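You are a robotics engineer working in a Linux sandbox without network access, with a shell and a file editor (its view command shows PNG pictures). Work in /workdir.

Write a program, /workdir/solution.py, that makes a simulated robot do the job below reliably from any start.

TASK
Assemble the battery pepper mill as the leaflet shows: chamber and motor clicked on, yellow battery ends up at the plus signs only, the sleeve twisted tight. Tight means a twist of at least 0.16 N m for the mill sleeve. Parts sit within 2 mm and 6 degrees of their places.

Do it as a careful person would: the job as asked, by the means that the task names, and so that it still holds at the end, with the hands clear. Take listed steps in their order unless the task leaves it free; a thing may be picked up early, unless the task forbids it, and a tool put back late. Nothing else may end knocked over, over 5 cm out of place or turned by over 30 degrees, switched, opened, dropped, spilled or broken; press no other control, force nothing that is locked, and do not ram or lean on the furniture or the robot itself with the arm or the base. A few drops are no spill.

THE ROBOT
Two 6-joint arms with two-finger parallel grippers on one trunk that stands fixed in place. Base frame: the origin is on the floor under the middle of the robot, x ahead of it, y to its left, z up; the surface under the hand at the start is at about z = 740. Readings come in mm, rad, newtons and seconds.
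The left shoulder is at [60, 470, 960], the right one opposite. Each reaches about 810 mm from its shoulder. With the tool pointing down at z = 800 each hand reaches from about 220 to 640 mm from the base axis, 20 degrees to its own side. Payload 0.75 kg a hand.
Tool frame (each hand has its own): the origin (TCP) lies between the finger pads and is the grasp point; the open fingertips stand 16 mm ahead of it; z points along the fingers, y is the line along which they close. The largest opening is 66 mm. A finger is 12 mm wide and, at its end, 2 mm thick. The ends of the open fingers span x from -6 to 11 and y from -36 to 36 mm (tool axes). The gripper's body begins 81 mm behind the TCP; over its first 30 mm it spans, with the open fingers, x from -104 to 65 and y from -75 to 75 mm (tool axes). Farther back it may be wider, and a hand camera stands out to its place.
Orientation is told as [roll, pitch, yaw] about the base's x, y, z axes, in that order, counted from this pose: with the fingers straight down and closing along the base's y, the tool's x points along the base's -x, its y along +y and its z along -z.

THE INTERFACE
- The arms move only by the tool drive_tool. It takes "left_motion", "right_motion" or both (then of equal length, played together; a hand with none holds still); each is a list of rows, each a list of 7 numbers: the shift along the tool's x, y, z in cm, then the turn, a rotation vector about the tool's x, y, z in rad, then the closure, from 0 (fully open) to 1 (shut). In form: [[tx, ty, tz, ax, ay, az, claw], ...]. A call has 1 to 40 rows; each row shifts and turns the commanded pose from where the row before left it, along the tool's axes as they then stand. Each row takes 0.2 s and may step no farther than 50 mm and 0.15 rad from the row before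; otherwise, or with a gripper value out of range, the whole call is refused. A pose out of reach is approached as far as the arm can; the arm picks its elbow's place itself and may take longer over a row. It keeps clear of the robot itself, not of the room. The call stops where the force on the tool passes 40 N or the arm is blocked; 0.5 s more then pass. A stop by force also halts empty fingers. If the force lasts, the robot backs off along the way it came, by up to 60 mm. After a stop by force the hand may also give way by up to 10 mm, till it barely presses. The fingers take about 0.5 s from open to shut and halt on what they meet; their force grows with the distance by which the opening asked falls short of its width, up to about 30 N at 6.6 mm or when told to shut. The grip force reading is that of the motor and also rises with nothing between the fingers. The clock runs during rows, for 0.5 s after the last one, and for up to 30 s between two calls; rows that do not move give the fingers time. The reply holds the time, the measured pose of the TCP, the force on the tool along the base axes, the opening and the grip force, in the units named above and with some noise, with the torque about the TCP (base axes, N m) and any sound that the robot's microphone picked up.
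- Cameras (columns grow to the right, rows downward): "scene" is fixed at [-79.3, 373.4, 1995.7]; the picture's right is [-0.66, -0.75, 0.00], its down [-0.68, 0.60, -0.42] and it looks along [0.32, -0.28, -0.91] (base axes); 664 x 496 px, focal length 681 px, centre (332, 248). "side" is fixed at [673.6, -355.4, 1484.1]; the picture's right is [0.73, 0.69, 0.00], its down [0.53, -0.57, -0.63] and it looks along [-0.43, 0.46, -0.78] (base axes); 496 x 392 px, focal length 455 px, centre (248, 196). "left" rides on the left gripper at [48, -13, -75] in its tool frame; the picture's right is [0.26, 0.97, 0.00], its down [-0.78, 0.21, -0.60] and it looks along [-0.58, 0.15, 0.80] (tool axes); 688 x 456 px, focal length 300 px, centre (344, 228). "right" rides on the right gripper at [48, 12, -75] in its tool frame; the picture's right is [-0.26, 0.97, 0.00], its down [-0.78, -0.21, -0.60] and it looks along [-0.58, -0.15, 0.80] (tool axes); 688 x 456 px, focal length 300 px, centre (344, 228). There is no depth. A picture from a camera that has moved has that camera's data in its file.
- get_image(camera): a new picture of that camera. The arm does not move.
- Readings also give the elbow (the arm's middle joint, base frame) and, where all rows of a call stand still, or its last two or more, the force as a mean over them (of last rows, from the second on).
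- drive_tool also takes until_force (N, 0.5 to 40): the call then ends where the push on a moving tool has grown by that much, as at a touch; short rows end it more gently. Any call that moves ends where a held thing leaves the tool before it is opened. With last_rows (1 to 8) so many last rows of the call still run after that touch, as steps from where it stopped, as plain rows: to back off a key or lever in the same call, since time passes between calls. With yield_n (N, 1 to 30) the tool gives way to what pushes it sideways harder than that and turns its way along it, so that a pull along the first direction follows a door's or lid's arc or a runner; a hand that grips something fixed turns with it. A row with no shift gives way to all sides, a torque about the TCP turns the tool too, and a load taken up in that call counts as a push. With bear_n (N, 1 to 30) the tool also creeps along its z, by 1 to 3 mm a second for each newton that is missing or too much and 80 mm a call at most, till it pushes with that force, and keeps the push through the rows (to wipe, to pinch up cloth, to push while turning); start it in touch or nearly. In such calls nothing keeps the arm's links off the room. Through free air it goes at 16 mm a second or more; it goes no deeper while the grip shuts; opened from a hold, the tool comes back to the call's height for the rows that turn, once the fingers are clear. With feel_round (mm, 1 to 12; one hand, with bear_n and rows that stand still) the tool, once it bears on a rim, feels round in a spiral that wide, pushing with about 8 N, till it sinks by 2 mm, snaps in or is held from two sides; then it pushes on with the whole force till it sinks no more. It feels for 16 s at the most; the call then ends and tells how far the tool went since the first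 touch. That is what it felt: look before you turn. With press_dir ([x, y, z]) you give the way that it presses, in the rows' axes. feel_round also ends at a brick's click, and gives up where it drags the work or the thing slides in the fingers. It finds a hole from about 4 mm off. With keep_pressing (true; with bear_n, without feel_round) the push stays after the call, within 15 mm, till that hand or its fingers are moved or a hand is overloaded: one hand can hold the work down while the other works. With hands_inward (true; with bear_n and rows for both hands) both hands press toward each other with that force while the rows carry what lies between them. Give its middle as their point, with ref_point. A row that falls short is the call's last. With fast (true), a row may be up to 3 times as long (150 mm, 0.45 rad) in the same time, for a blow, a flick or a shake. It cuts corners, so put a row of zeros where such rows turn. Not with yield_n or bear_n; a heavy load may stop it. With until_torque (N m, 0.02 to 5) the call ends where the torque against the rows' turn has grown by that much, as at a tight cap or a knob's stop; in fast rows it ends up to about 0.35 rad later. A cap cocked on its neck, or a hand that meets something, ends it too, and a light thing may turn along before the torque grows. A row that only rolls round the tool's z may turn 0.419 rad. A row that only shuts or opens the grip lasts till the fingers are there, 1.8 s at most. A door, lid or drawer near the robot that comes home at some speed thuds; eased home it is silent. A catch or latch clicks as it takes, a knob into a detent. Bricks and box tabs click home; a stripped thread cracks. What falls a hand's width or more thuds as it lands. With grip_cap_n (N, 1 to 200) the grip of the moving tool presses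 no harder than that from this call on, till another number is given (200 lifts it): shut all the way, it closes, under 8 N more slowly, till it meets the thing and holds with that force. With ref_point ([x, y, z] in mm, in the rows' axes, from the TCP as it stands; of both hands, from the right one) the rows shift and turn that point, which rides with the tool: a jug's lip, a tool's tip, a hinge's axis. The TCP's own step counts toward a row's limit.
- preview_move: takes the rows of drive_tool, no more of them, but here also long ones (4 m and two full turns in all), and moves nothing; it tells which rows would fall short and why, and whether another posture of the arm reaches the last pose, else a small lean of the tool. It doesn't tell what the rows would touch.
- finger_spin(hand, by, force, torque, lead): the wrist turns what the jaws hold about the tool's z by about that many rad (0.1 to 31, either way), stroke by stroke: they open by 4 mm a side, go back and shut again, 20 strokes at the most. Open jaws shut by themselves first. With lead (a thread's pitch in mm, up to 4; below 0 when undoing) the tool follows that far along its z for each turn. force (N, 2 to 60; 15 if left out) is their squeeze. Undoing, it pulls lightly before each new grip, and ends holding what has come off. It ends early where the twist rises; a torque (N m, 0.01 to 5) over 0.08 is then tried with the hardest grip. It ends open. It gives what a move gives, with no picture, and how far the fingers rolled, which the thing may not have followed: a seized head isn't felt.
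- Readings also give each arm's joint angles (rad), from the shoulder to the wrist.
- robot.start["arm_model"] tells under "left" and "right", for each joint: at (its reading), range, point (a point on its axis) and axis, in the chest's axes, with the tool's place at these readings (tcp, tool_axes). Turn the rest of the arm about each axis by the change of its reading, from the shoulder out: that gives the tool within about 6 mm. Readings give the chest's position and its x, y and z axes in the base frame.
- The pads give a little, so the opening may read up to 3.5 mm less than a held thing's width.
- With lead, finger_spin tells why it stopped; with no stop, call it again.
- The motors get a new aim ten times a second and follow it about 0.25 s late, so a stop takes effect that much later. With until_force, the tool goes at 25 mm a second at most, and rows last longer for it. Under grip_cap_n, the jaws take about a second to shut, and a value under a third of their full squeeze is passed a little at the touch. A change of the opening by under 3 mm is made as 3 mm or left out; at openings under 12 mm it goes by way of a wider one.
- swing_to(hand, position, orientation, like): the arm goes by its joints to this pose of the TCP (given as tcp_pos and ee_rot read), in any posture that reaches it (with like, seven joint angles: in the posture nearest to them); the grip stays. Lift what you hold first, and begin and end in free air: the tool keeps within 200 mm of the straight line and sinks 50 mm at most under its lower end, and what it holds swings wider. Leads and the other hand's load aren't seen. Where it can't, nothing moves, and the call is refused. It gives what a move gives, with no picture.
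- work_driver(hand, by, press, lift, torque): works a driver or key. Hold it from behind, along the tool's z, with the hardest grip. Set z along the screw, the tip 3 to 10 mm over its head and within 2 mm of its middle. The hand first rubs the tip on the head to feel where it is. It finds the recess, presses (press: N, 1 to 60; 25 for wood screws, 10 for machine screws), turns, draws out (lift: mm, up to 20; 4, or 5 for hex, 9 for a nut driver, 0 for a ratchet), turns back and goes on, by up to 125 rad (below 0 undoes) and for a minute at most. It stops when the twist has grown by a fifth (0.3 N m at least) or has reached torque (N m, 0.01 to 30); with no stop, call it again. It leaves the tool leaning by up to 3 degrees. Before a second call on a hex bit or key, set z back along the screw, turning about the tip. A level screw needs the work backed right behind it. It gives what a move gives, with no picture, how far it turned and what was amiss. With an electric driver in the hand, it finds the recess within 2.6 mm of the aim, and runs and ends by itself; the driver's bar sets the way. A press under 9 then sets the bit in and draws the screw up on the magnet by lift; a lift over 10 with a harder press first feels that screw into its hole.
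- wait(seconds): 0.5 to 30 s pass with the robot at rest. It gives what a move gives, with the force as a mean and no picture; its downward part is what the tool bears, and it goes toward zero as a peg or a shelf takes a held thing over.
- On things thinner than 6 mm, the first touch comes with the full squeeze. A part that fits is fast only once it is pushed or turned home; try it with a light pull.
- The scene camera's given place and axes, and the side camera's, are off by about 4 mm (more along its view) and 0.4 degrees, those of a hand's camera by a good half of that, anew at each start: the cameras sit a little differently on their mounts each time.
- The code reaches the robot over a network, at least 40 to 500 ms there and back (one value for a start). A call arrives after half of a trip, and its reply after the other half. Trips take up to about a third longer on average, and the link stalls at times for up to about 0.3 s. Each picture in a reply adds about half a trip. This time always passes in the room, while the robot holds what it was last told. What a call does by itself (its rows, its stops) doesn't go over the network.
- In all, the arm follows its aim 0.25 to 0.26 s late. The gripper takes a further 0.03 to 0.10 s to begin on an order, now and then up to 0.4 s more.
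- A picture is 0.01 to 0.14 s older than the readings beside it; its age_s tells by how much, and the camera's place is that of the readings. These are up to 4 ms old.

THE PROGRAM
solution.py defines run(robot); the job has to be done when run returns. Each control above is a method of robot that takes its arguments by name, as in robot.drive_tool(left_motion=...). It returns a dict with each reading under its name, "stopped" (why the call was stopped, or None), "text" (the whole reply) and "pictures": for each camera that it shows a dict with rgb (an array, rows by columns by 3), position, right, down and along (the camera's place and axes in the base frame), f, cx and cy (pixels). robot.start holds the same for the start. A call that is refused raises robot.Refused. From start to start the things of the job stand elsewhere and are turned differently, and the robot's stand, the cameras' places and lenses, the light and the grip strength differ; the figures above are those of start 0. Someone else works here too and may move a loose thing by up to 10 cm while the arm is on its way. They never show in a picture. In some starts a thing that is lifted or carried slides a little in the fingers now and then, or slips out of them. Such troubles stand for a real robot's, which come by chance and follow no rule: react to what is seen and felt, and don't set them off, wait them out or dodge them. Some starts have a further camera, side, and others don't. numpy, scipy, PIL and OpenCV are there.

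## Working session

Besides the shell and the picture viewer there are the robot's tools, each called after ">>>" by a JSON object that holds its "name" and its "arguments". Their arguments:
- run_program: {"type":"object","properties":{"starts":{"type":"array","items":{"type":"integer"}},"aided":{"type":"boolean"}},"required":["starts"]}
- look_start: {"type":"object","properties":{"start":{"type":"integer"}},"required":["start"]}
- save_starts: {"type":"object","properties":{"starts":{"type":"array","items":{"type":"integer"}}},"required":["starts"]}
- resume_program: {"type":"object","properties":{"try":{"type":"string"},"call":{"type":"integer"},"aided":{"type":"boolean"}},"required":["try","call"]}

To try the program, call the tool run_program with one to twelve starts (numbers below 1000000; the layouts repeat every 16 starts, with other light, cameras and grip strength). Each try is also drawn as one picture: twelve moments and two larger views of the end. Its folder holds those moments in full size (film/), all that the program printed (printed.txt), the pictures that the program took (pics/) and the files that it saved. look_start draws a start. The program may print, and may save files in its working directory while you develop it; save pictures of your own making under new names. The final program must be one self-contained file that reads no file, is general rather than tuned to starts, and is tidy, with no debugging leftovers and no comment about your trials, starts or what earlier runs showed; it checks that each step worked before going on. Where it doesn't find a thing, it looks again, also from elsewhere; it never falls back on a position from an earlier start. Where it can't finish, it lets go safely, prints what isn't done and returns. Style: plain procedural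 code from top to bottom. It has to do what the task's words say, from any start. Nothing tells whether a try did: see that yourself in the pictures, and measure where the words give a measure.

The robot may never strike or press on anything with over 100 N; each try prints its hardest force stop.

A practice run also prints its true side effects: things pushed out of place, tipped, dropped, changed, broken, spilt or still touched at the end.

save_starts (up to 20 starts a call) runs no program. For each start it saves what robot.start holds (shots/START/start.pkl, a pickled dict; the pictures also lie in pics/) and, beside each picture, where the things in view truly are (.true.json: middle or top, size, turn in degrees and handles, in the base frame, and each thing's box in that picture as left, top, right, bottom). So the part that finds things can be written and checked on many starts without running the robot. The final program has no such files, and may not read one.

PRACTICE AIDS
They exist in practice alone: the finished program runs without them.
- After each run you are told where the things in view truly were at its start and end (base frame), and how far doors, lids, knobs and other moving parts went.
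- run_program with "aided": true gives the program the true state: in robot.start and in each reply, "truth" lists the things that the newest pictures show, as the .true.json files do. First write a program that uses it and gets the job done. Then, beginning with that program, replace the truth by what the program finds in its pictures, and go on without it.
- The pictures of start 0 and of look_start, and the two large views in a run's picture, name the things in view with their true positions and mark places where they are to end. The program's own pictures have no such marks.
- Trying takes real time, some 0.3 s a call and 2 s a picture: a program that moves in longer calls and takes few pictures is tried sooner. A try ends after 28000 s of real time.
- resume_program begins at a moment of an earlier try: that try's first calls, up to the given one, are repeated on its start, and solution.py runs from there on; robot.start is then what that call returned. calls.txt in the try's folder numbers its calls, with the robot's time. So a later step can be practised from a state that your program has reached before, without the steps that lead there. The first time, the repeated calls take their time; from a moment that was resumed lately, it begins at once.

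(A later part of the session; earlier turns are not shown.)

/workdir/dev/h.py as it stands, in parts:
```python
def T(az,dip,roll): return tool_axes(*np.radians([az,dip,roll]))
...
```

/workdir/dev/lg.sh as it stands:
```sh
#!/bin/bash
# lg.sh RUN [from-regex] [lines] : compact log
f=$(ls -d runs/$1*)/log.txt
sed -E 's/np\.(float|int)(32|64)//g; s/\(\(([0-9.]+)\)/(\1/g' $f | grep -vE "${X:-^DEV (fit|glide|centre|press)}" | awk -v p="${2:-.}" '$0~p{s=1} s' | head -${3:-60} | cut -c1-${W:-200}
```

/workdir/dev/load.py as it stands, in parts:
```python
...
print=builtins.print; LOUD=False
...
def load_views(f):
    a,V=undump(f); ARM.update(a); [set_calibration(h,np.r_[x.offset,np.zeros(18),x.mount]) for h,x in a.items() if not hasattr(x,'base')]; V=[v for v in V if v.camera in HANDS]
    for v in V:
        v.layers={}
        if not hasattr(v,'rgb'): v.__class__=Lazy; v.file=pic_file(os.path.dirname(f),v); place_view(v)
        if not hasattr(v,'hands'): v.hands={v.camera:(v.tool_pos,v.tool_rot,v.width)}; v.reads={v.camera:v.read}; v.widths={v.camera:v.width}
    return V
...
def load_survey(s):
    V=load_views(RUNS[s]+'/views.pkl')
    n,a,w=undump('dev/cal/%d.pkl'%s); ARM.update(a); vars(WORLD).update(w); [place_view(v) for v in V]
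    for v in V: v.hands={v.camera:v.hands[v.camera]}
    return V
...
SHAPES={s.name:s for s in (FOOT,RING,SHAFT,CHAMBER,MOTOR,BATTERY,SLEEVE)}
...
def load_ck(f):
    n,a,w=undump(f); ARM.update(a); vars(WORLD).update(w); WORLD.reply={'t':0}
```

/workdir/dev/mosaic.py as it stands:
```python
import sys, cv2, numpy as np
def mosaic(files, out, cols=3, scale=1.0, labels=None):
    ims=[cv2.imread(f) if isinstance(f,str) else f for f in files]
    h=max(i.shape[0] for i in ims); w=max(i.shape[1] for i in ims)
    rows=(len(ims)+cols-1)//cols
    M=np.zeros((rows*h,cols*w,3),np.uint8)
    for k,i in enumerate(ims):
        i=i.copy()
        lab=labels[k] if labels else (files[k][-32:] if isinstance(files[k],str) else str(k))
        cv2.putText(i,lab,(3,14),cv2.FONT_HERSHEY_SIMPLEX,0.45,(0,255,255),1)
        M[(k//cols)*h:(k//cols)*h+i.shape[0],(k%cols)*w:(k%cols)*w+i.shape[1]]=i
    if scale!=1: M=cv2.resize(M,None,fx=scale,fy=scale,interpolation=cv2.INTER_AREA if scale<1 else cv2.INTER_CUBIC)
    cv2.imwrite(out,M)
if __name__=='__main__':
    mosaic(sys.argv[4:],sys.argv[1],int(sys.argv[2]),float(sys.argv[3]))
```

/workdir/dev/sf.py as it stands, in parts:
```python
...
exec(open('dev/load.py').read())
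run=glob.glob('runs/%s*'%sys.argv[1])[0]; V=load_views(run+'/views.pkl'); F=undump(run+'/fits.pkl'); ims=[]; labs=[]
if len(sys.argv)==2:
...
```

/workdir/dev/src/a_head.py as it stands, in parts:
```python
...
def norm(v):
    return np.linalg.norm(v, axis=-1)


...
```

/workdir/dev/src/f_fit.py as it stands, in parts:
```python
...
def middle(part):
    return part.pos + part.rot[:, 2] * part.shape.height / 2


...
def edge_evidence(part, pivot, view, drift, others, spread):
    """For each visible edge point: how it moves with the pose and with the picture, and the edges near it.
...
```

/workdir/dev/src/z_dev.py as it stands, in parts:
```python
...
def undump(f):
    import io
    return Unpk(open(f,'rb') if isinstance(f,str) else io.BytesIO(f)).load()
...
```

>>> {"name": "run_program", "arguments": {"starts": [114,113,119,117]}}

```text
start 114: the program ran to its end; ended at 121 s after 119 calls; force stops 0; side effects: none; picture: runs/033_start114/film.png
truly, at the start (base frame, mm): mill foot middle [396.0, 43.0, 760.0], turned -83.0 degrees; burr ring middle [448.0, 393.0, 748.0], turned -153.0 degrees; burr shaft middle [358.0, 170.0, 779.0], turned -133.0 degrees; battery middle [358.0, -65.0, 757.0], turned -97.0 degrees; battery middle [353.0, -110.0, 757.0], turned -97.0 degrees; battery middle [347.0, -156.0, 757.0], turned -97.0 degrees; battery middle [341.0, -202.0, 757.0], turned -97.0 degrees; pepper chamber middle [462.0, 206.0, 772.0], turned -66.0 degrees; motor unit middle [349.0, 230.0, 774.0], turned 132.0 degrees; mill sleeve middle [469.0, -198.0, 776.0], turned 78.0 degrees; grinder parts board middle [390.0, 254.0, 745.0], turned -88.0 degrees; battery parts board middle [399.0, -139.0, 749.0], turned -97.0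 degrees
truly, at the end (base frame, mm): mill foot middle [396.0, 43.0, 760.0], turned -83.0 degrees; burr ring middle [448.0, 393.0, 748.0], turned -153.0 degrees; burr shaft middle [358.0, 170.0, 779.0], turned -133.0 degrees; battery middle [358.0, -65.0, 757.0], turned -97.0 degrees; battery middle [353.0, -110.0, 757.0], turned -97.0 degrees; battery middle [347.0, -156.0, 757.0], turned -97.0 degrees; battery middle [341.0, -202.0, 757.0], turned -97.0 degrees; pepper chamber middle [462.0, 206.0, 772.0], turned -66.0 degrees; motor unit middle [349.0, 230.0, 774.0], turned 132.0 degrees; mill sleeve middle [469.0, -198.0, 776.0], turned 78.0 degrees; grinder parts board middle [390.0, 254.0, 745.0], turned -88.0 degrees; mint chocolate middle [270.0, -405.0, 748.0], turned -93.0 degrees; milk chocolate middle [345.0, -405.0, 748.0], turned -87.0 degrees; marshmallow pack middle [430.0, -403.0, 752.0], turned -94.0 degrees; brown pizza box left front ear middle [308.0, -502.0, 741.0], turned to -0.0 degrees (shut 90.0, open 0.0); brown pizza box left side middle [418.0, -502.0, 741.0], turned to 0.0 degrees (shut 90.0, open 0.0)
truly, parts that move: brown pizza box left front ear turns from 90 (shut) to 0 (open) degrees: -0 at the start, -0 to -0 on the way, -0 at the end; brown pizza box left side turns from 90 (shut) to 0 (open) degrees: 0 at the start, 0 to 0 on the way, 0 at the end

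start 113: the program ran to its end; ended at 123 s after 119 calls; force stops 0; side effects: none; picture: runs/033_start113/film.png
truly, at the start (base frame, mm): mill foot middle [472.0, 134.0, 760.0], turned -114.0 degrees; burr ring middle [582.0, 99.0, 748.0], turned 125.0 degrees; burr shaft middle [590.0, 236.0, 769.0], turned 79.0 degrees; battery middle [406.0, 25.0, 757.0], turned -95.0 degrees; battery middle [402.0, -21.0, 757.0], turned -95.0 degrees; battery middle [398.0, -67.0, 757.0], turned -95.0 degrees; battery middle [393.0, -113.0, 757.0], turned -95.0 degrees; pepper chamber middle [525.0, 427.0, 772.0], turned 1.0 degrees; motor unit middle [507.0, 246.0, 764.0], turned -103.0 degrees; mill sleeve middle [491.0, -4.0, 776.0], turned -36.0 degrees; battery parts board middle [450.0, -48.0, 749.0], turned -95.0 degrees; grinder parts board middle [475.0, 385.0, 745.0], turned -94.0 degrees; mint chocolate middle [320.0, -305.0, 748.0], turned -93.0 degrees; milk chocolate middle [395.0, -305.0, 748.0], turned -87.0 degrees; marshmallow pack middle [480.0, -303.0, 752.0], turned -94.0 degrees; cracker pack middle [580.0, -287.0, 751.0], turned -88.0 degrees
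truly, at the end (base frame, mm): mill foot middle [472.0, 134.0, 760.0], turned -114.0 degrees; burr ring middle [582.0, 99.0, 748.0], turned 125.0 degrees; burr shaft middle [590.0, 236.0, 769.0], turned 79.0 degrees; battery middle [406.0, 25.0, 757.0], turned -95.0 degrees; battery middle [402.0, -21.0, 757.0], turned -95.0 degrees; battery middle [398.0, -67.0, 757.0], turned -95.0 degrees; battery middle [393.0, -113.0, 757.0], turned -95.0 degrees; pepper chamber middle [525.0, 427.0, 772.0], turned 1.0 degrees; motor unit middle [507.0, 246.0, 764.0], turned -103.0 degrees; mill sleeve middle [491.0, -4.0, 776.0], turned -36.0 degrees; grinder parts board middle [475.0, 385.0, 745.0], turned -94.0 degrees; mint chocolate middle [320.0, -305.0, 748.0], turned -93.0 degrees; brown pizza box left front ear middle [358.0, -402.0, 741.0], turned to -0.0 degrees (shut 90.0, open 0.0); milk chocolate middle [395.0, -305.0, 748.0], turned -87.0 degrees; brown pizza box inner wall middle [306.0, -505.0, 741.0], turned to 0.0 degrees (shut 90.0, open 0.0); brown pizza box wall top middle [333.0, -505.0, 741.0], turned to -0.0 degrees (shut 90.0, open 0.0)
truly, parts that move: brown pizza box left front ear turns from 90 (shut) to 0 (open) degrees: -0 at the start, -0 to -0 on the way, -0 at the end; brown pizza box inner wall turns from 90 (shut) to 0 (open) degrees: 0 at the start, 0 to 0 on the way, 0 at the end; brown pizza box wall top turns from 90 (shut) to 0 (open) degrees: -0 at the start, -0 to -0 on the way, -0 at the end; brown pizza box front wall turns from 90 (shut) to 0 (open) degrees: -0 at the start, -0 to -0 on the way, -0 at the end

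start 119: the program ran to its end; ended at 138 s after 119 calls; force stops 0; side effects: none; picture: runs/033_start119/film.png
truly, at the start (base frame, mm): mill foot middle [427.0, -9.0, 760.0], turned -122.0 degrees; burr ring middle [302.0, 98.0, 753.0], turned -60.0 degrees; burr shaft middle [488.0, -36.0, 769.0], turned -67.0 degrees; battery middle [356.0, -174.0, 757.0], turned -96.0 degrees; battery middle [351.0, -219.0, 757.0], turned -96.0 degrees; battery middle [346.0, -265.0, 757.0], turned -96.0 degrees; battery middle [341.0, -311.0, 757.0], turned -96.0 degrees; pepper chamber middle [524.0, 139.0, 769.0], turned -21.0 degrees; motor unit middle [344.0, 286.0, 764.0], turned 118.0 degrees; mill sleeve middle [497.0, -252.0, 775.0], turned 149.0 degrees; battery parts board middle [398.0, -247.0, 749.0], turned -96.0 degrees; grinder parts board middle [400.0, 174.0, 745.0], turned -76.0 degrees; milk chocolate middle [345.0, -505.0, 748.0], turned -87.0 degrees; marshmallow pack middle [430.0, -502.0, 752.0], turned -94.0 degrees; mint chocolate middle [270.0, -505.0, 748.0], turned -93.0 degrees; cracker pack middle [530.0, -487.0, 751.0], turned -88.0 degrees
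truly, at the end (base frame, mm): mill foot middle [427.0, -9.0, 760.0], turned -122.0 degrees; burr ring middle [302.0, 98.0, 753.0], turned -60.0 degrees; burr shaft middle [488.0, -36.0, 769.0], turned -67.0 degrees; battery middle [356.0, -174.0, 757.0], turned -96.0 degrees; battery middle [351.0, -219.0, 757.0], turned -96.0 degrees; battery middle [346.0, -265.0, 757.0], turned -96.0 degrees; battery middle [341.0, -311.0, 757.0], turned -96.0 degrees; pepper chamber middle [524.0, 139.0, 769.0], turned -21.0 degrees; motor unit middle [344.0, 286.0, 764.0], turned 118.0 degrees; mill sleeve middle [497.0, -252.0, 775.0], turned 149.0 degrees; grinder parts board middle [400.0, 174.0, 745.0], turned -76.0 degrees; battery parts board middle [398.0, -247.0, 749.0], turned -96.0 degrees; mint chocolate middle [270.0, -505.0, 748.0], turned -93.0 degrees; milk chocolate middle [345.0, -505.0, 748.0], turned -87.0 degrees; marshmallow pack middle [430.0, -502.0, 752.0], turned -94.0 degrees; brown pizza box left front ear middle [309.0, -602.0, 741.0], turned to -0.0 degrees (shut 90.0, open 0.0)
truly, parts that move: brown pizza box left front ear turns from 90 (shut) to 0 (open) degrees: -0 at the start, -0 to -0 on the way, -0 at the end

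start 117: the program ran to its end; ended at 133 s after 119 calls; force stops 0; side effects: none; picture: runs/033_start117/film.png
truly, at the start (base frame, mm): mill foot middle [497.0, 46.0, 760.0], turned -96.0 degrees; burr ring middle [499.0, 119.0, 748.0], turned 58.0 degrees; burr shaft middle [543.0, 137.0, 769.0], turned -171.0 degrees; battery middle [405.0, -84.0, 757.0], turned -97.0 degrees; battery middle [399.0, -129.0, 757.0], turned -97.0 degrees; battery middle [394.0, -175.0, 757.0], turned -97.0 degrees; battery middle [388.0, -220.0, 757.0], turned -97.0 degrees; pepper chamber middle [562.0, 257.0, 769.0], turned -143.0 degrees; motor unit middle [367.0, 404.0, 764.0], turned 105.0 degrees; mill sleeve middle [528.0, -158.0, 776.0], turned -142.0 degrees; grinder parts board middle [450.0, 266.0, 745.0], turned -92.0 degrees; battery parts board middle [446.0, -158.0, 749.0], turned -97.0 degrees; mint chocolate middle [320.0, -405.0, 748.0], turned -93.0 degrees
truly, at the end (base frame, mm): mill foot middle [497.0, 46.0, 760.0], turned -96.0 degrees; burr ring middle [499.0, 119.0, 748.0], turned 58.0 degrees; burr shaft middle [543.0, 137.0, 769.0], turned -171.0 degrees; battery middle [405.0, -84.0, 757.0], turned -97.0 degrees; battery middle [399.0, -129.0, 757.0], turned -97.0 degrees; battery middle [394.0, -175.0, 757.0], turned -97.0 degrees; battery middle [388.0, -220.0, 757.0], turned -97.0 degrees; pepper chamber middle [562.0, 257.0, 769.0], turned -143.0 degrees; motor unit middle [367.0, 404.0, 764.0], turned 105.0 degrees; mill sleeve middle [528.0, -158.0, 776.0], turned -142.0 degrees; grinder parts board middle [450.0, 266.0, 745.0], turned -92.0 degrees; mint chocolate middle [320.0, -405.0, 748.0], turned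 -93.0 degrees; milk chocolate middle [395.0, -405.0, 748.0], turned -87.0 degrees; brown pizza box left front ear middle [358.0, -502.0, 741.0], turned to -0.0 degrees (shut 90.0, open 0.0); marshmallow pack middle [480.0, -403.0, 752.0], turned -94.0 degrees; brown pizza box left side middle [468.0, -502.0, 741.0], turned to 0.0 degrees (shut 90.0, open 0.0)
truly, parts that move: brown pizza box left front ear turns from 90 (shut) to 0 (open) degrees: -0 at the start, -0 to -0 on the way, -0 at the end; brown pizza box left side turns from 90 (shut) to 0 (open) degrees: 0 at the start, 0 to 0 on the way, 0 at the end
```

```bash
cd /workdir; cat > /tmp/c.py <<'E'
import sys; sys.path.insert(0,'dev')
exec(open('dev/load.py').read())
np.set_printoptions(precision=1)
for r in (114,113,119,117):
    O=undump('runs/033_start%d/fr.pkl'%r)
    print('==',r)
    for k in range(6):
        R=[o for o in O if o[0]==k]; L=np.array([(o[3]-o[4])*1000 for o in R])
        a,b,c=L[2:6],L[7:11],L[15:19]
        lo=(a.mean(0)+c.mean(0))/2; hi=b.mean(0)
        print(k,'P',(hi-lo)/2,'bias',(hi+lo)/2,'sh',L[[1,2,3,4,5,6,7,8,9,10,11,12,13],1])
O=undump('runs/033_start114/fr.pkl')
for k in (0,2):
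  print(np.array([(o[3]-o[4])*1000 for o in O if o[0]==k]).T[[0,2,3,4,5]])
E
python3 /tmp/c.py
```

```text
== 114
0 P [ 3.3 19.4  2.7  2.3  5.2  3.4] bias [  0.2 -11.2   0.6   3.   -1.2   0.3] sh [-28.5 -28.3 -29.4 -32.3 -32.5   8.3   7.5   9.8   5.7   9.8   9.3   9.7   7.8]
1 P [ 2.  20.4  1.1  3.1  5.   2.2] bias [  0.4 -15.8   0.9  -7.6  -3.5   3. ] sh [-37.3 -37.8 -38.7 -32.8 -35.7   4.5   3.7   7.6   1.7   5.5   4.5   4.    4.4]
2 P [ 1.9 15.7  8.3  3.5  5.7  1.4] bias [ 2.4 -9.   3.8  7.8 -1.8 -2.2] sh [-21.  -24.6 -25.2 -24.6 -25.2   9.1   7.7   9.5   2.8   6.8   7.1   6.6   6.8]
3 P [ 1.4 18.6  9.1  2.8  4.7  0.4] bias [-0.6 -8.2  0.5 -1.3  1.9  2.9] sh [-27.3 -28.1 -27.2 -28.5 -28.6   9.6   9.7   9.1  11.7  11.4   8.9   8.8   8.5]
4 P [ 2.1 18.1  6.1  3.1  3.5  3.2] bias [-1.3 -3.  -5.5 -2.6  1.  -1.7] sh [-23.5 -22.2 -22.7 -24.  -22.9  17.2  16.1  15.5  15.   13.9  12.5  13.1  13.6]
5 P [ 1.2 13.7  6.   3.2  4.4  1. ] bias [  2.7  -6.3  -0.2 -10.1   4.3   7.9] sh [-20.  -19.2 -20.5 -16.2 -19.3  11.1   4.7   8.6   7.3   8.9   6.8   6.1   6.2]
== 113
0 P [ 3.6 21.4  2.7  1.6  5.5  4.3] bias [ -0.8 -13.    3.5   5.6  -0.8  -1.7] sh [-36.1 -34.  -31.1 -33.6 -33.8   7.3  11.1   8.1   7.1   7.2   6.9   6.2   6.6]
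1 P [ 2.4 20.8  4.1  0.9  4.8  3.2] bias [  1.1 -13.4  -0.5  -6.3  -1.6   1.4] sh [-37.8 -38.9 -35.9 -34.8 -39.5   1.2   5.9   6.8  10.    6.8   5.6   5.5   5.6]
2 P [ 0.8 16.2  7.  -2.1  0.8  6.4] bias [ 0.4 -6.8  2.7  3.5  5.4  2.3] sh [-20.7 -19.2 -21.2 -23.1 -25.4  13.5  10.9   8.    8.4  10.4  10.8   9.1   9. ]
3 P [ 2.2 18.5  7.4 -6.   0.6  8.2] bias [ 0.7 -5.2 -1.4  0.1  3.   4.8] sh [-24.9 -26.1 -25.3 -21.8 -21.5  15.5  13.6  12.1  12.2  15.5  15.4  15.4  14.1]
4 P [ 2.6 19.5  4.4  1.4  6.   3.8] bias [-0.  -3.7 -1.6 -0.5  0.3  1.1] sh [-22.3 -23.2 -24.2 -27.7 -27.3  12.3  15.2  16.2  16.6  15.4  15.8  14.6  14.8]
5 P [ 2.2 14.7  5.4  2.8  5.2  2.6] bias [-0.9 -4.2 -1.5 -4.6  3.6  0.7] sh [-21.1 -17.4 -18.8 -16.2 -18.5  14.7   8.9  11.5   8.9  12.6  12.6  12.9  11.1]
== 119
0 P [ 1.9 19.3  4.7  3.3  2.7  1.2] bias [-0.1 -8.1  0.3 -0.5  0.2 -0.7] sh [-23.9 -29.  -29.5 -29.5 -24.5  13.9  13.3   9.2  11.1  11.3  11.2  11.4   9.4]
1 P [ 1.8 19.6  7.3  2.9  2.   1. ] bias [  2.2 -14.3  -1.3 -16.6   1.    4.6] sh [-27.4 -28.3 -29.2 -33.4 -32.2   5.8   2.6   5.8   8.6   4.4   3.4   3.8   2.9]
2 P [ 1.3 18.5  5.2 -1.5  3.8  4.2] bias [-2.2 -4.4 -0.  -3.2 -2.1  0.9] sh [-21.7 -21.7 -24.2 -22.3 -22.3  12.3  14.2  11.3  13.9  16.9  16.   16.4  16. ]
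3 P [ 1.3 19.   7.5 -4.6  3.5  7.5] bias [  0.9 -12.3   1.4   0.7   5.9   6.6] sh [-32.9 -31.8 -35.1 -34.5 -32.6   8.    9.5   6.2   7.6   3.6   3.5   3.6   2.8]
4 P [ 1.7 18.9  5.5  2.8  4.2  2.1] bias [ -0.7 -10.8   1.3   6.3  -1.9  -3.8] sh [-21.4 -26.2 -26.7 -30.5 -30.6   9.8   7.3   6.9   6.4  11.8  10.1   9.5   9.4]
5 P [ 0.  15.   4.3  2.8  5.7  1.7] bias [  3.7  -0.7  -6.6 -16.9   6.2  11.6] sh [-13.9 -14.9 -15.3 -17.1 -11.7  17.1  13.8  16.9  13.8  12.7  11.4  11.7   8.9]
== 117
0 P [ 2.9 22.1  3.8  1.9  5.5  3.1] bias [ -1.3 -10.2  -0.1   4.1  -1.2  -3. ] sh [-29.1 -31.2 -31.7 -34.2 -30.1  11.5  12.3  13.   11.6  10.7  10.4   8.9   8.8]
1 P [ 2.2 21.7  3.6  2.1  3.9  1.9] bias [  1.7 -14.7   1.  -10.8  -2.9   2.7] sh [-33.2 -33.6 -36.7 -36.  -34.    8.2   9.4   4.3   9.5   4.8   4.8   4.9   5. ]
2 P [ 2.1 17.4  6.7  1.7  1.5  3.2] bias [-0.8 -5.5  0.3 -0.8 -0.3  1.3] sh [-21.  -23.  -24.2 -20.8 -24.6  13.9  13.4  12.1   9.6  12.7  11.5  12.8  12. ]
3 P [ 1.6 18.4  8.2 -3.2  2.7  5.5] bias [ 0.4 -8.1 -2.5 -6.4 -0.8  7.6] sh [-25.4 -27.  -29.4 -26.5 -26.6  11.2   8.2  11.   11.5  10.8   9.7   9.2   9.6]
4 P [ 1.5 18.7  6.2  1.2  0.8  2.4] bias [ 0.5 -4.8 -3.1 -1.   0.8  0.3] sh [-24.8 -24.9 -26.  -23.7 -23.6  16.1  13.5  12.9  16.2  12.7  11.6   9.4   9.5]
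5 P [ 2.4 15.2  6.4  1.5  5.1  2.4] bias [  3.5  -1.7  -4.8 -11.9   5.5   7.8] sh [-17.5 -15.7 -14.7 -17.8 -15.4  16.9  11.7  13.6  13.4  15.3  14.   14.2  13.4]
[[  1.7  -4.2  -2.9  -4.6  -4.3  -2.4   4.1   3.    3.6   3.4   4.    4.1   3.8   3.3  -2.9  -1.3  -3.5  -3.9  -1.3]
 [ -8.6  -0.4  -2.4   2.4   2.4  -0.7   6.2   2.7   3.2   5.5   2.    1.8   0.1   1.9 -14.6 -10.2  -6.6   0.3  -2.4]
 [  3.2  -0.2  -0.6   4.3   2.1  -2.    7.1   7.6   3.1   3.    7.4   6.2   6.2   6.5   0.9  -1.    5.5   1.5  -3.6]
 [ -7.4 -15.3  -9.3  -6.5  -8.2  -8.6   2.3   2.4   6.8   2.3   4.5   3.6   4.9   2.2   0.2  -1.   -4.8  -7.   -6.3]
 [ -4.2  -5.4  -4.7  -3.9  -6.9   2.3   3.5   4.7   2.3   2.7   5.1   5.5   5.2   4.7   1.6  -1.1  -5.5  -7.4   2.8]]
[[  2.4  -0.8   2.7   1.7  -1.1   0.3   0.6   3.1   4.2   5.    5.    4.7   4.9   6.   -4.2   1.6  -1.6  -1.8   2.3]
 [ 11.7  -6.6  -5.3  -2.5  -3.3  -5.1   9.7  12.9  11.2  13.2  11.   10.3   9.4   9.8  -8.   -2.1  -6.3  -6.9  -4.5]
 [  5.5   3.3   5.7   3.1   4.2   1.4  -1.4  14.7  12.4   8.3   9.5   9.8   9.5  14.   -2.8  10.6  -2.8   1.6  10.5]
 [  0.1  -2.3  -7.8  -5.1  -6.5  -8.6   5.    8.6   6.3  -1.1   1.8   3.6   2.4   3.8  -6.5  -7.3  -6.1  -7.4 -10.8]
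 [  8.4  -2.3  -4.1  -4.2  -5.4  -3.8   8.6  -5.5   1.2   0.4   0.8   0.3   0.6  -2.1   4.5  -3.4   1.4  -3.5  -5.2]]
```

```bash
cd /workdir
for r in 113 114 116 117 119; do echo == $r; grep -h "DEV examine" runs/031_start$r/log.txt | python3 -c "
import sys,re
o=[]
for l in sys.stdin:
    n=l.split()[2:4]; t=eval(l[l.index('[('):l.index(')]')+2]); o.append('%s %.2f/%d'%(n[1] if n[0]=='burr' else n[0],*max(t)[:2]))
print(' | '.join(o))"; grep -h "DEV found" runs/031_start$r/log.txt | head -10 | sed -E 's/DEV found (burr )?//; s/\[[-0-9., ]+\], //g' | tr '\n' ' '; echo; done; X='^DEV (glide|centre|press|cal|found)' dev/lg.sh 031_start119 'CHECKPOINT 8 ' 200 | grep -E "fit.*\), \(" | sed -E "s/\] \[\[.*//; s/DEV fit \[//; s/burr //g; s/[',]//g" | awk 'NR%2==0' | head -24
```

```text
== 113
foot 0.49/485 | foot 0.48/484 | ring 0.68/199 | ring 0.63/195 | shaft 0.41/278 | chamber 0.49/550 | motor 0.37/573 | battery 0.41/219 | battery 0.54/221 | battery 0.54/215 | battery 0.26/219
sleeve [(0.66)] foot [(0.74)] motor [(0.5), (0.5)] battery [(0.43), (0.42)] battery [(0.43), (0.39)] battery [(0.39), (0.38)] battery [(0.38)] ring [(0.75), (0.41)] chamber [(0.61)] shaft [(0.53)] 
== 114
foot 0.62/474 | foot 0.59/496 | ring 0.78/199 | ring 0.22/254 | ring 0.18/206 | ring 0.16/272 | ring 0.22/158 | ring 0.28/214 | ring 0.18/255
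sleeve [(0.71)] foot [(0.85)] motor [(0.63)] battery [(0.61)] battery [(0.64)] battery [(0.62)] battery [(0.65)] ring [(0.92)] chamber [(0.72)] shaft [(0.6)] 
== 116
foot 0.54/465
sleeve [(0.61)] foot [(0.82)] motor [(0.63)] battery [(0.53)] battery [(0.53)] battery [(0.55)] battery [(0.51)] ring [(0.81)] chamber [(0.65)] shaft [(0.66)] 
== 117
foot 0.54/478 | foot 0.54/477 | ring 0.71/198 | ring 0.82/277 | shaft 0.50/296 | chamber 0.64/561 | motor 0.43/617 | battery 0.53/178 | battery 0.50/210 | battery 0.52/176 | battery 0.49/185 | sleeve 0.28/530
sleeve [(0.68)] foot [(0.82)] motor [(0.67)] battery [(0.67)] battery [(0.6)] battery [(0.65)] battery [(0.63)] ring [(0.85)] chamber [(0.69)] shaft [(0.62)] 
== 119
foot 0.53/478 | foot 0.55/484 | ring 0.44/193 | ring 0.71/210 | shaft 0.58/298 | chamber 0.55/549 | motor 0.38/567 | battery 0.45/192 | battery 0.43/213 | battery 0.47/216 | battery 0.49/223 | sleeve 0.36/596
sleeve [(0.59)] foot [(0.82)] motor [(0.53)] battery [(0.64)] battery [(0.61)] battery [(0.66)] battery [(0.64)] ring [(0.83), (0.39)] chamber [(0.6)] shaft [(0.6)] 
(motor 0.52 473) (foot 0.14 109) (ring 0.31 46) (shaft 0.19 70) (chamber 0.66 230)
(foot 0.22 95) (ring 0.0 0) (shaft 0.0 0) (chamber 0.5 101) (motor 0.5 473)
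(battery 0.57 205) (foot 0.22 50) (ring 0.0 0) (shaft 0.0 0) (chamber 0.64 57) (motor 0.54 328)
(battery 0.5 201) (foot 0.0 0) (ring 0.0 0) (shaft 0.0 0) (chamber 0.0 0) (motor 0.5 241) (battery 0.48 96)
(battery 0.58 88) (foot 0.0 0) (ring 0.0 0) (shaft 0.0 0) (chamber 0.0 0) (motor 0.51 266) (battery 0.55 78)
(battery 0.51 167) (foot 0.12 136) (ring 0.24 20) (shaft 0.06 15) (chamber 0.68 150) (motor 0.43 357) (battery 0.15 40) (battery 0.25 44)
(battery 0.53 160) (foot 0.13 116) (ring 0.24 20) (shaft 0.09 15) (chamber 0.67 148) (motor 0.42 393) (battery 0.2 64) (battery 0.37 68)
(battery 0.49 171) (foot 0.06 54) (ring 0.29 24) (shaft 0.1 29) (chamber 0.59 115) (motor 0.42 363) (battery 0.19 54) (battery 0.47 57)
(battery 0.55 184) (foot 0.06 17) (ring 0.0 0) (shaft 0.0 0) (chamber 0.62 52) (motor 0.44 353) (battery 0.31 58) (battery 0.53 74)
(battery 0.55 180) (foot 0.24 57) (ring 0.0 0) (shaft 0.0 0) (chamber 0.63 65) (motor 0.44 294) (battery 0.26 16) (battery 0.49 45)
(battery 0.58 179) (foot 0.16 28) (ring 0.0 0) (shaft 0.0 0) (chamber 0.59 39) (motor 0.46 289) (battery 0.35 38) (battery 0.41 49) (battery
(battery 0.4 62) (foot 0.28 95) (ring 0.0 0) (shaft 0.0 0) (chamber 0.64 89) (motor 0.43 400) (battery 0.42 93) (battery 0.41 93) (battery
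(sleeve 0.54 327) (foot 0.24 96) (ring 0.0 0) (shaft 0.0 0) (chamber 0.61 90) (motor 0.28 250) (battery 0.03 7) (battery 0.22 27) (battery
(foot 0.3 166) (ring 0.31 19) (shaft 0.07 16) (chamber 0.69 158) (motor 0.22 102) (battery 0.0 0) (battery 0.0 6) (battery 0.0 0) (battery
```

```bash
cd /workdir; cat > /tmp/d.py <<'E'
import sys,collections; sys.path.insert(0,'dev')
exec(open('dev/load.py').read())
S=collections.defaultdict(list)
_vis=visible; _me=model_edges; G={}
def visible(v,p,o):
    G['keep']=_vis(v,p,o); return G['keep']
def model_edges(*a):
    G['e']=_me(*a); G['eye']=a[1]; return G['e']
for r in (113,119):
    run='runs/031_start%d'%r; load_ck(run+'/ck_2.pkl'); V=load_views(run+'/views.pkl'); F=undump(run+'/fits.pkl')
    for P,vs in F:
        if len(vs)>3: continue
        for p in P:
          if p.score<0.33 or p.support<100: continue
          for k in vs[-1:]:
            e=edge_evidence(p,middle(p),V[k],np.zeros(2),P,np.zeros(8))
            if not e: continue
            m=(e[2]/(1+(e[1]/1.6)**2)**2).max(axis=1); pts,ways,nn=G['e'][:,G['keep']]
            best=np.take_along_axis(e[1],(e[2]/(1+(e[1]/3)**2)**2).argmax(axis=1)[:,None],1)[:,0]
            for x,w,a,b,wt in zip(pts,ways,m,best,e[2].max(axis=1)):
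                if abs(w[2])>0.01: key=('side',round(np.hypot(*x[:2])))
                else:
                    i=norm(p.shape.corners-[np.hypot(*x[:2]),x[2]]); key=tuple(p.shape.corners[i.argmin()].tolist()) if i.min()<1.4 else ('mark',round(x[2]))
                S[p.shape.name,key].append((a,abs(b),wt))
for n in SHAPES:
    print(n,' | '.join('%s n%d %.2f d%.1f w%.2f'%(k,len(v),np.mean(v,0)[0],np.median(v,0)[1],np.mean(v,0)[2]) for (m,k),v in sorted(S.items(),key=str) if m==n and len(v)>30))
E
python3 /tmp/d.py
```

```text
foot ('side', 22) n199 0.62 d0.4 w0.82 | ('side', 26) n890 0.56 d0.6 w0.85 | (13.3, 25.0) n312 0.57 d0.6 w0.78 | (13.3, 41.0) n928 0.63 d0.6 w0.90 | (21.8, 33.0) n700 0.40 d1.1 w0.80 | (21.8, 41.0) n1696 0.55 d0.7 w0.85 | (26.0, 0.0) n735 0.34 d0.6 w0.47 | (26.0, 33.0) n1741 0.62 d0.6 w0.88
burr ring ('side', 13) n319 0.69 d0.4 w0.82 | (13.0, 0.0) n658 0.75 d0.3 w0.87 | (13.0, 16.0) n1222 0.71 d0.4 w0.87 | (8.3, 0.0) n491 0.54 d0.8 w0.81 | (8.3, 16.0) n835 0.69 d0.6 w0.93
burr shaft ('side', 2) n80 0.49 d0.7 w0.62 | ('side', 3) n480 0.56 d0.6 w0.77 | ('side', 4) n32 0.40 d1.0 w0.61 | ('side', 5) n80 0.57 d0.6 w0.80 | ('side', 6) n260 0.56 d0.6 w0.73 | ('side', 7) n71 0.57 d0.9 w0.87 | ('side', 8) n155 0.70 d0.3 w0.81 | (1.4, 58.0) n112 0.47 d0.6 w0.61 | (2.8, 18.0) n135 0.34 d1.5 w0.80 | (2.8, 42.0) n140 0.50 d0.7 w0.68 | (2.8, 55.5) n154 0.26 d2.0 w0.36 | (3.9, 18.0) n222 0.47 d0.8 w0.68 | (5.6, 29.0) n174 0.51 d0.6 w0.64 | (5.6, 42.0) n313 0.46 d0.7 w0.60 | (8.0, 0.0) n238 0.53 d0.5 w0.68 | (8.0, 6.5) n313 0.42 d0.9 w0.59
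chamber ('side', 25) n327 0.76 d0.3 w0.87 | ('side', 26) n922 0.51 d0.8 w0.83 | (22.0, 0.0) n667 0.56 d0.5 w0.77 | (22.0, 37.0) n715 0.74 d0.3 w0.86 | (22.0, 45.0) n1083 0.56 d0.8 w0.89 | (25.3, 0.0) n804 0.69 d0.4 w0.84 | (26.0, 37.0) n787 0.67 d0.6 w0.88 | (26.0, 45.0) n1556 0.63 d0.6 w0.87
motor ('mark', 105) n927 0.49 d0.9 w0.82 | ('mark', 80) n520 0.44 d0.9 w0.76 | ('side', 23) n6968 0.45 d0.4 w0.60 | ('side', 26) n166 0.38 d0.7 w0.57 | (21.7, 0.0) n67 0.55 d0.5 w0.69 | (22.8, 105.0) n1738 0.54 d0.5 w0.75 | (22.8, 11.0) n1053 0.58 d0.4 w0.72 | (26.0, 11.0) n1426 0.50 d0.6 w0.69 | (26.0, 7.0) n727 0.41 d0.8 w0.60
battery ('side', 3) n68 0.20 d2.0 w0.26 | ('side', 7) n2590 0.60 d0.6 w0.86 | (2.7, 49.2) n243 0.37 d0.9 w0.53 | (2.7, 50.3) n349 0.19 d1.1 w0.29 | (7.0, 0.0) n1110 0.51 d0.4 w0.63 | (7.0, 35.0) n675 0.78 d0.3 w0.87 | (7.0, 49.2) n1267 0.55 d0.4 w0.69
sleeve ('side', 10) n50 0.17 d0.9 w0.25 | ('side', 25) n47 0.58 d0.8 w0.92 | ('side', 26) n1011 0.79 d0.3 w0.93 | (10.0, 138.0) n57 0.57 d0.5 w0.73 | (10.0, 146.0) n165 0.16 d1.7 w0.26 | (18.6, 138.0) n276 0.21 d1.9 w0.47 | (24.4, 130.0) n317 0.20 d2.0 w0.32 | (26.0, 0.0) n84 0.56 d0.7 w0.81 | (26.0, 124.0) n310 0.14 d2.0 w0.21
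```

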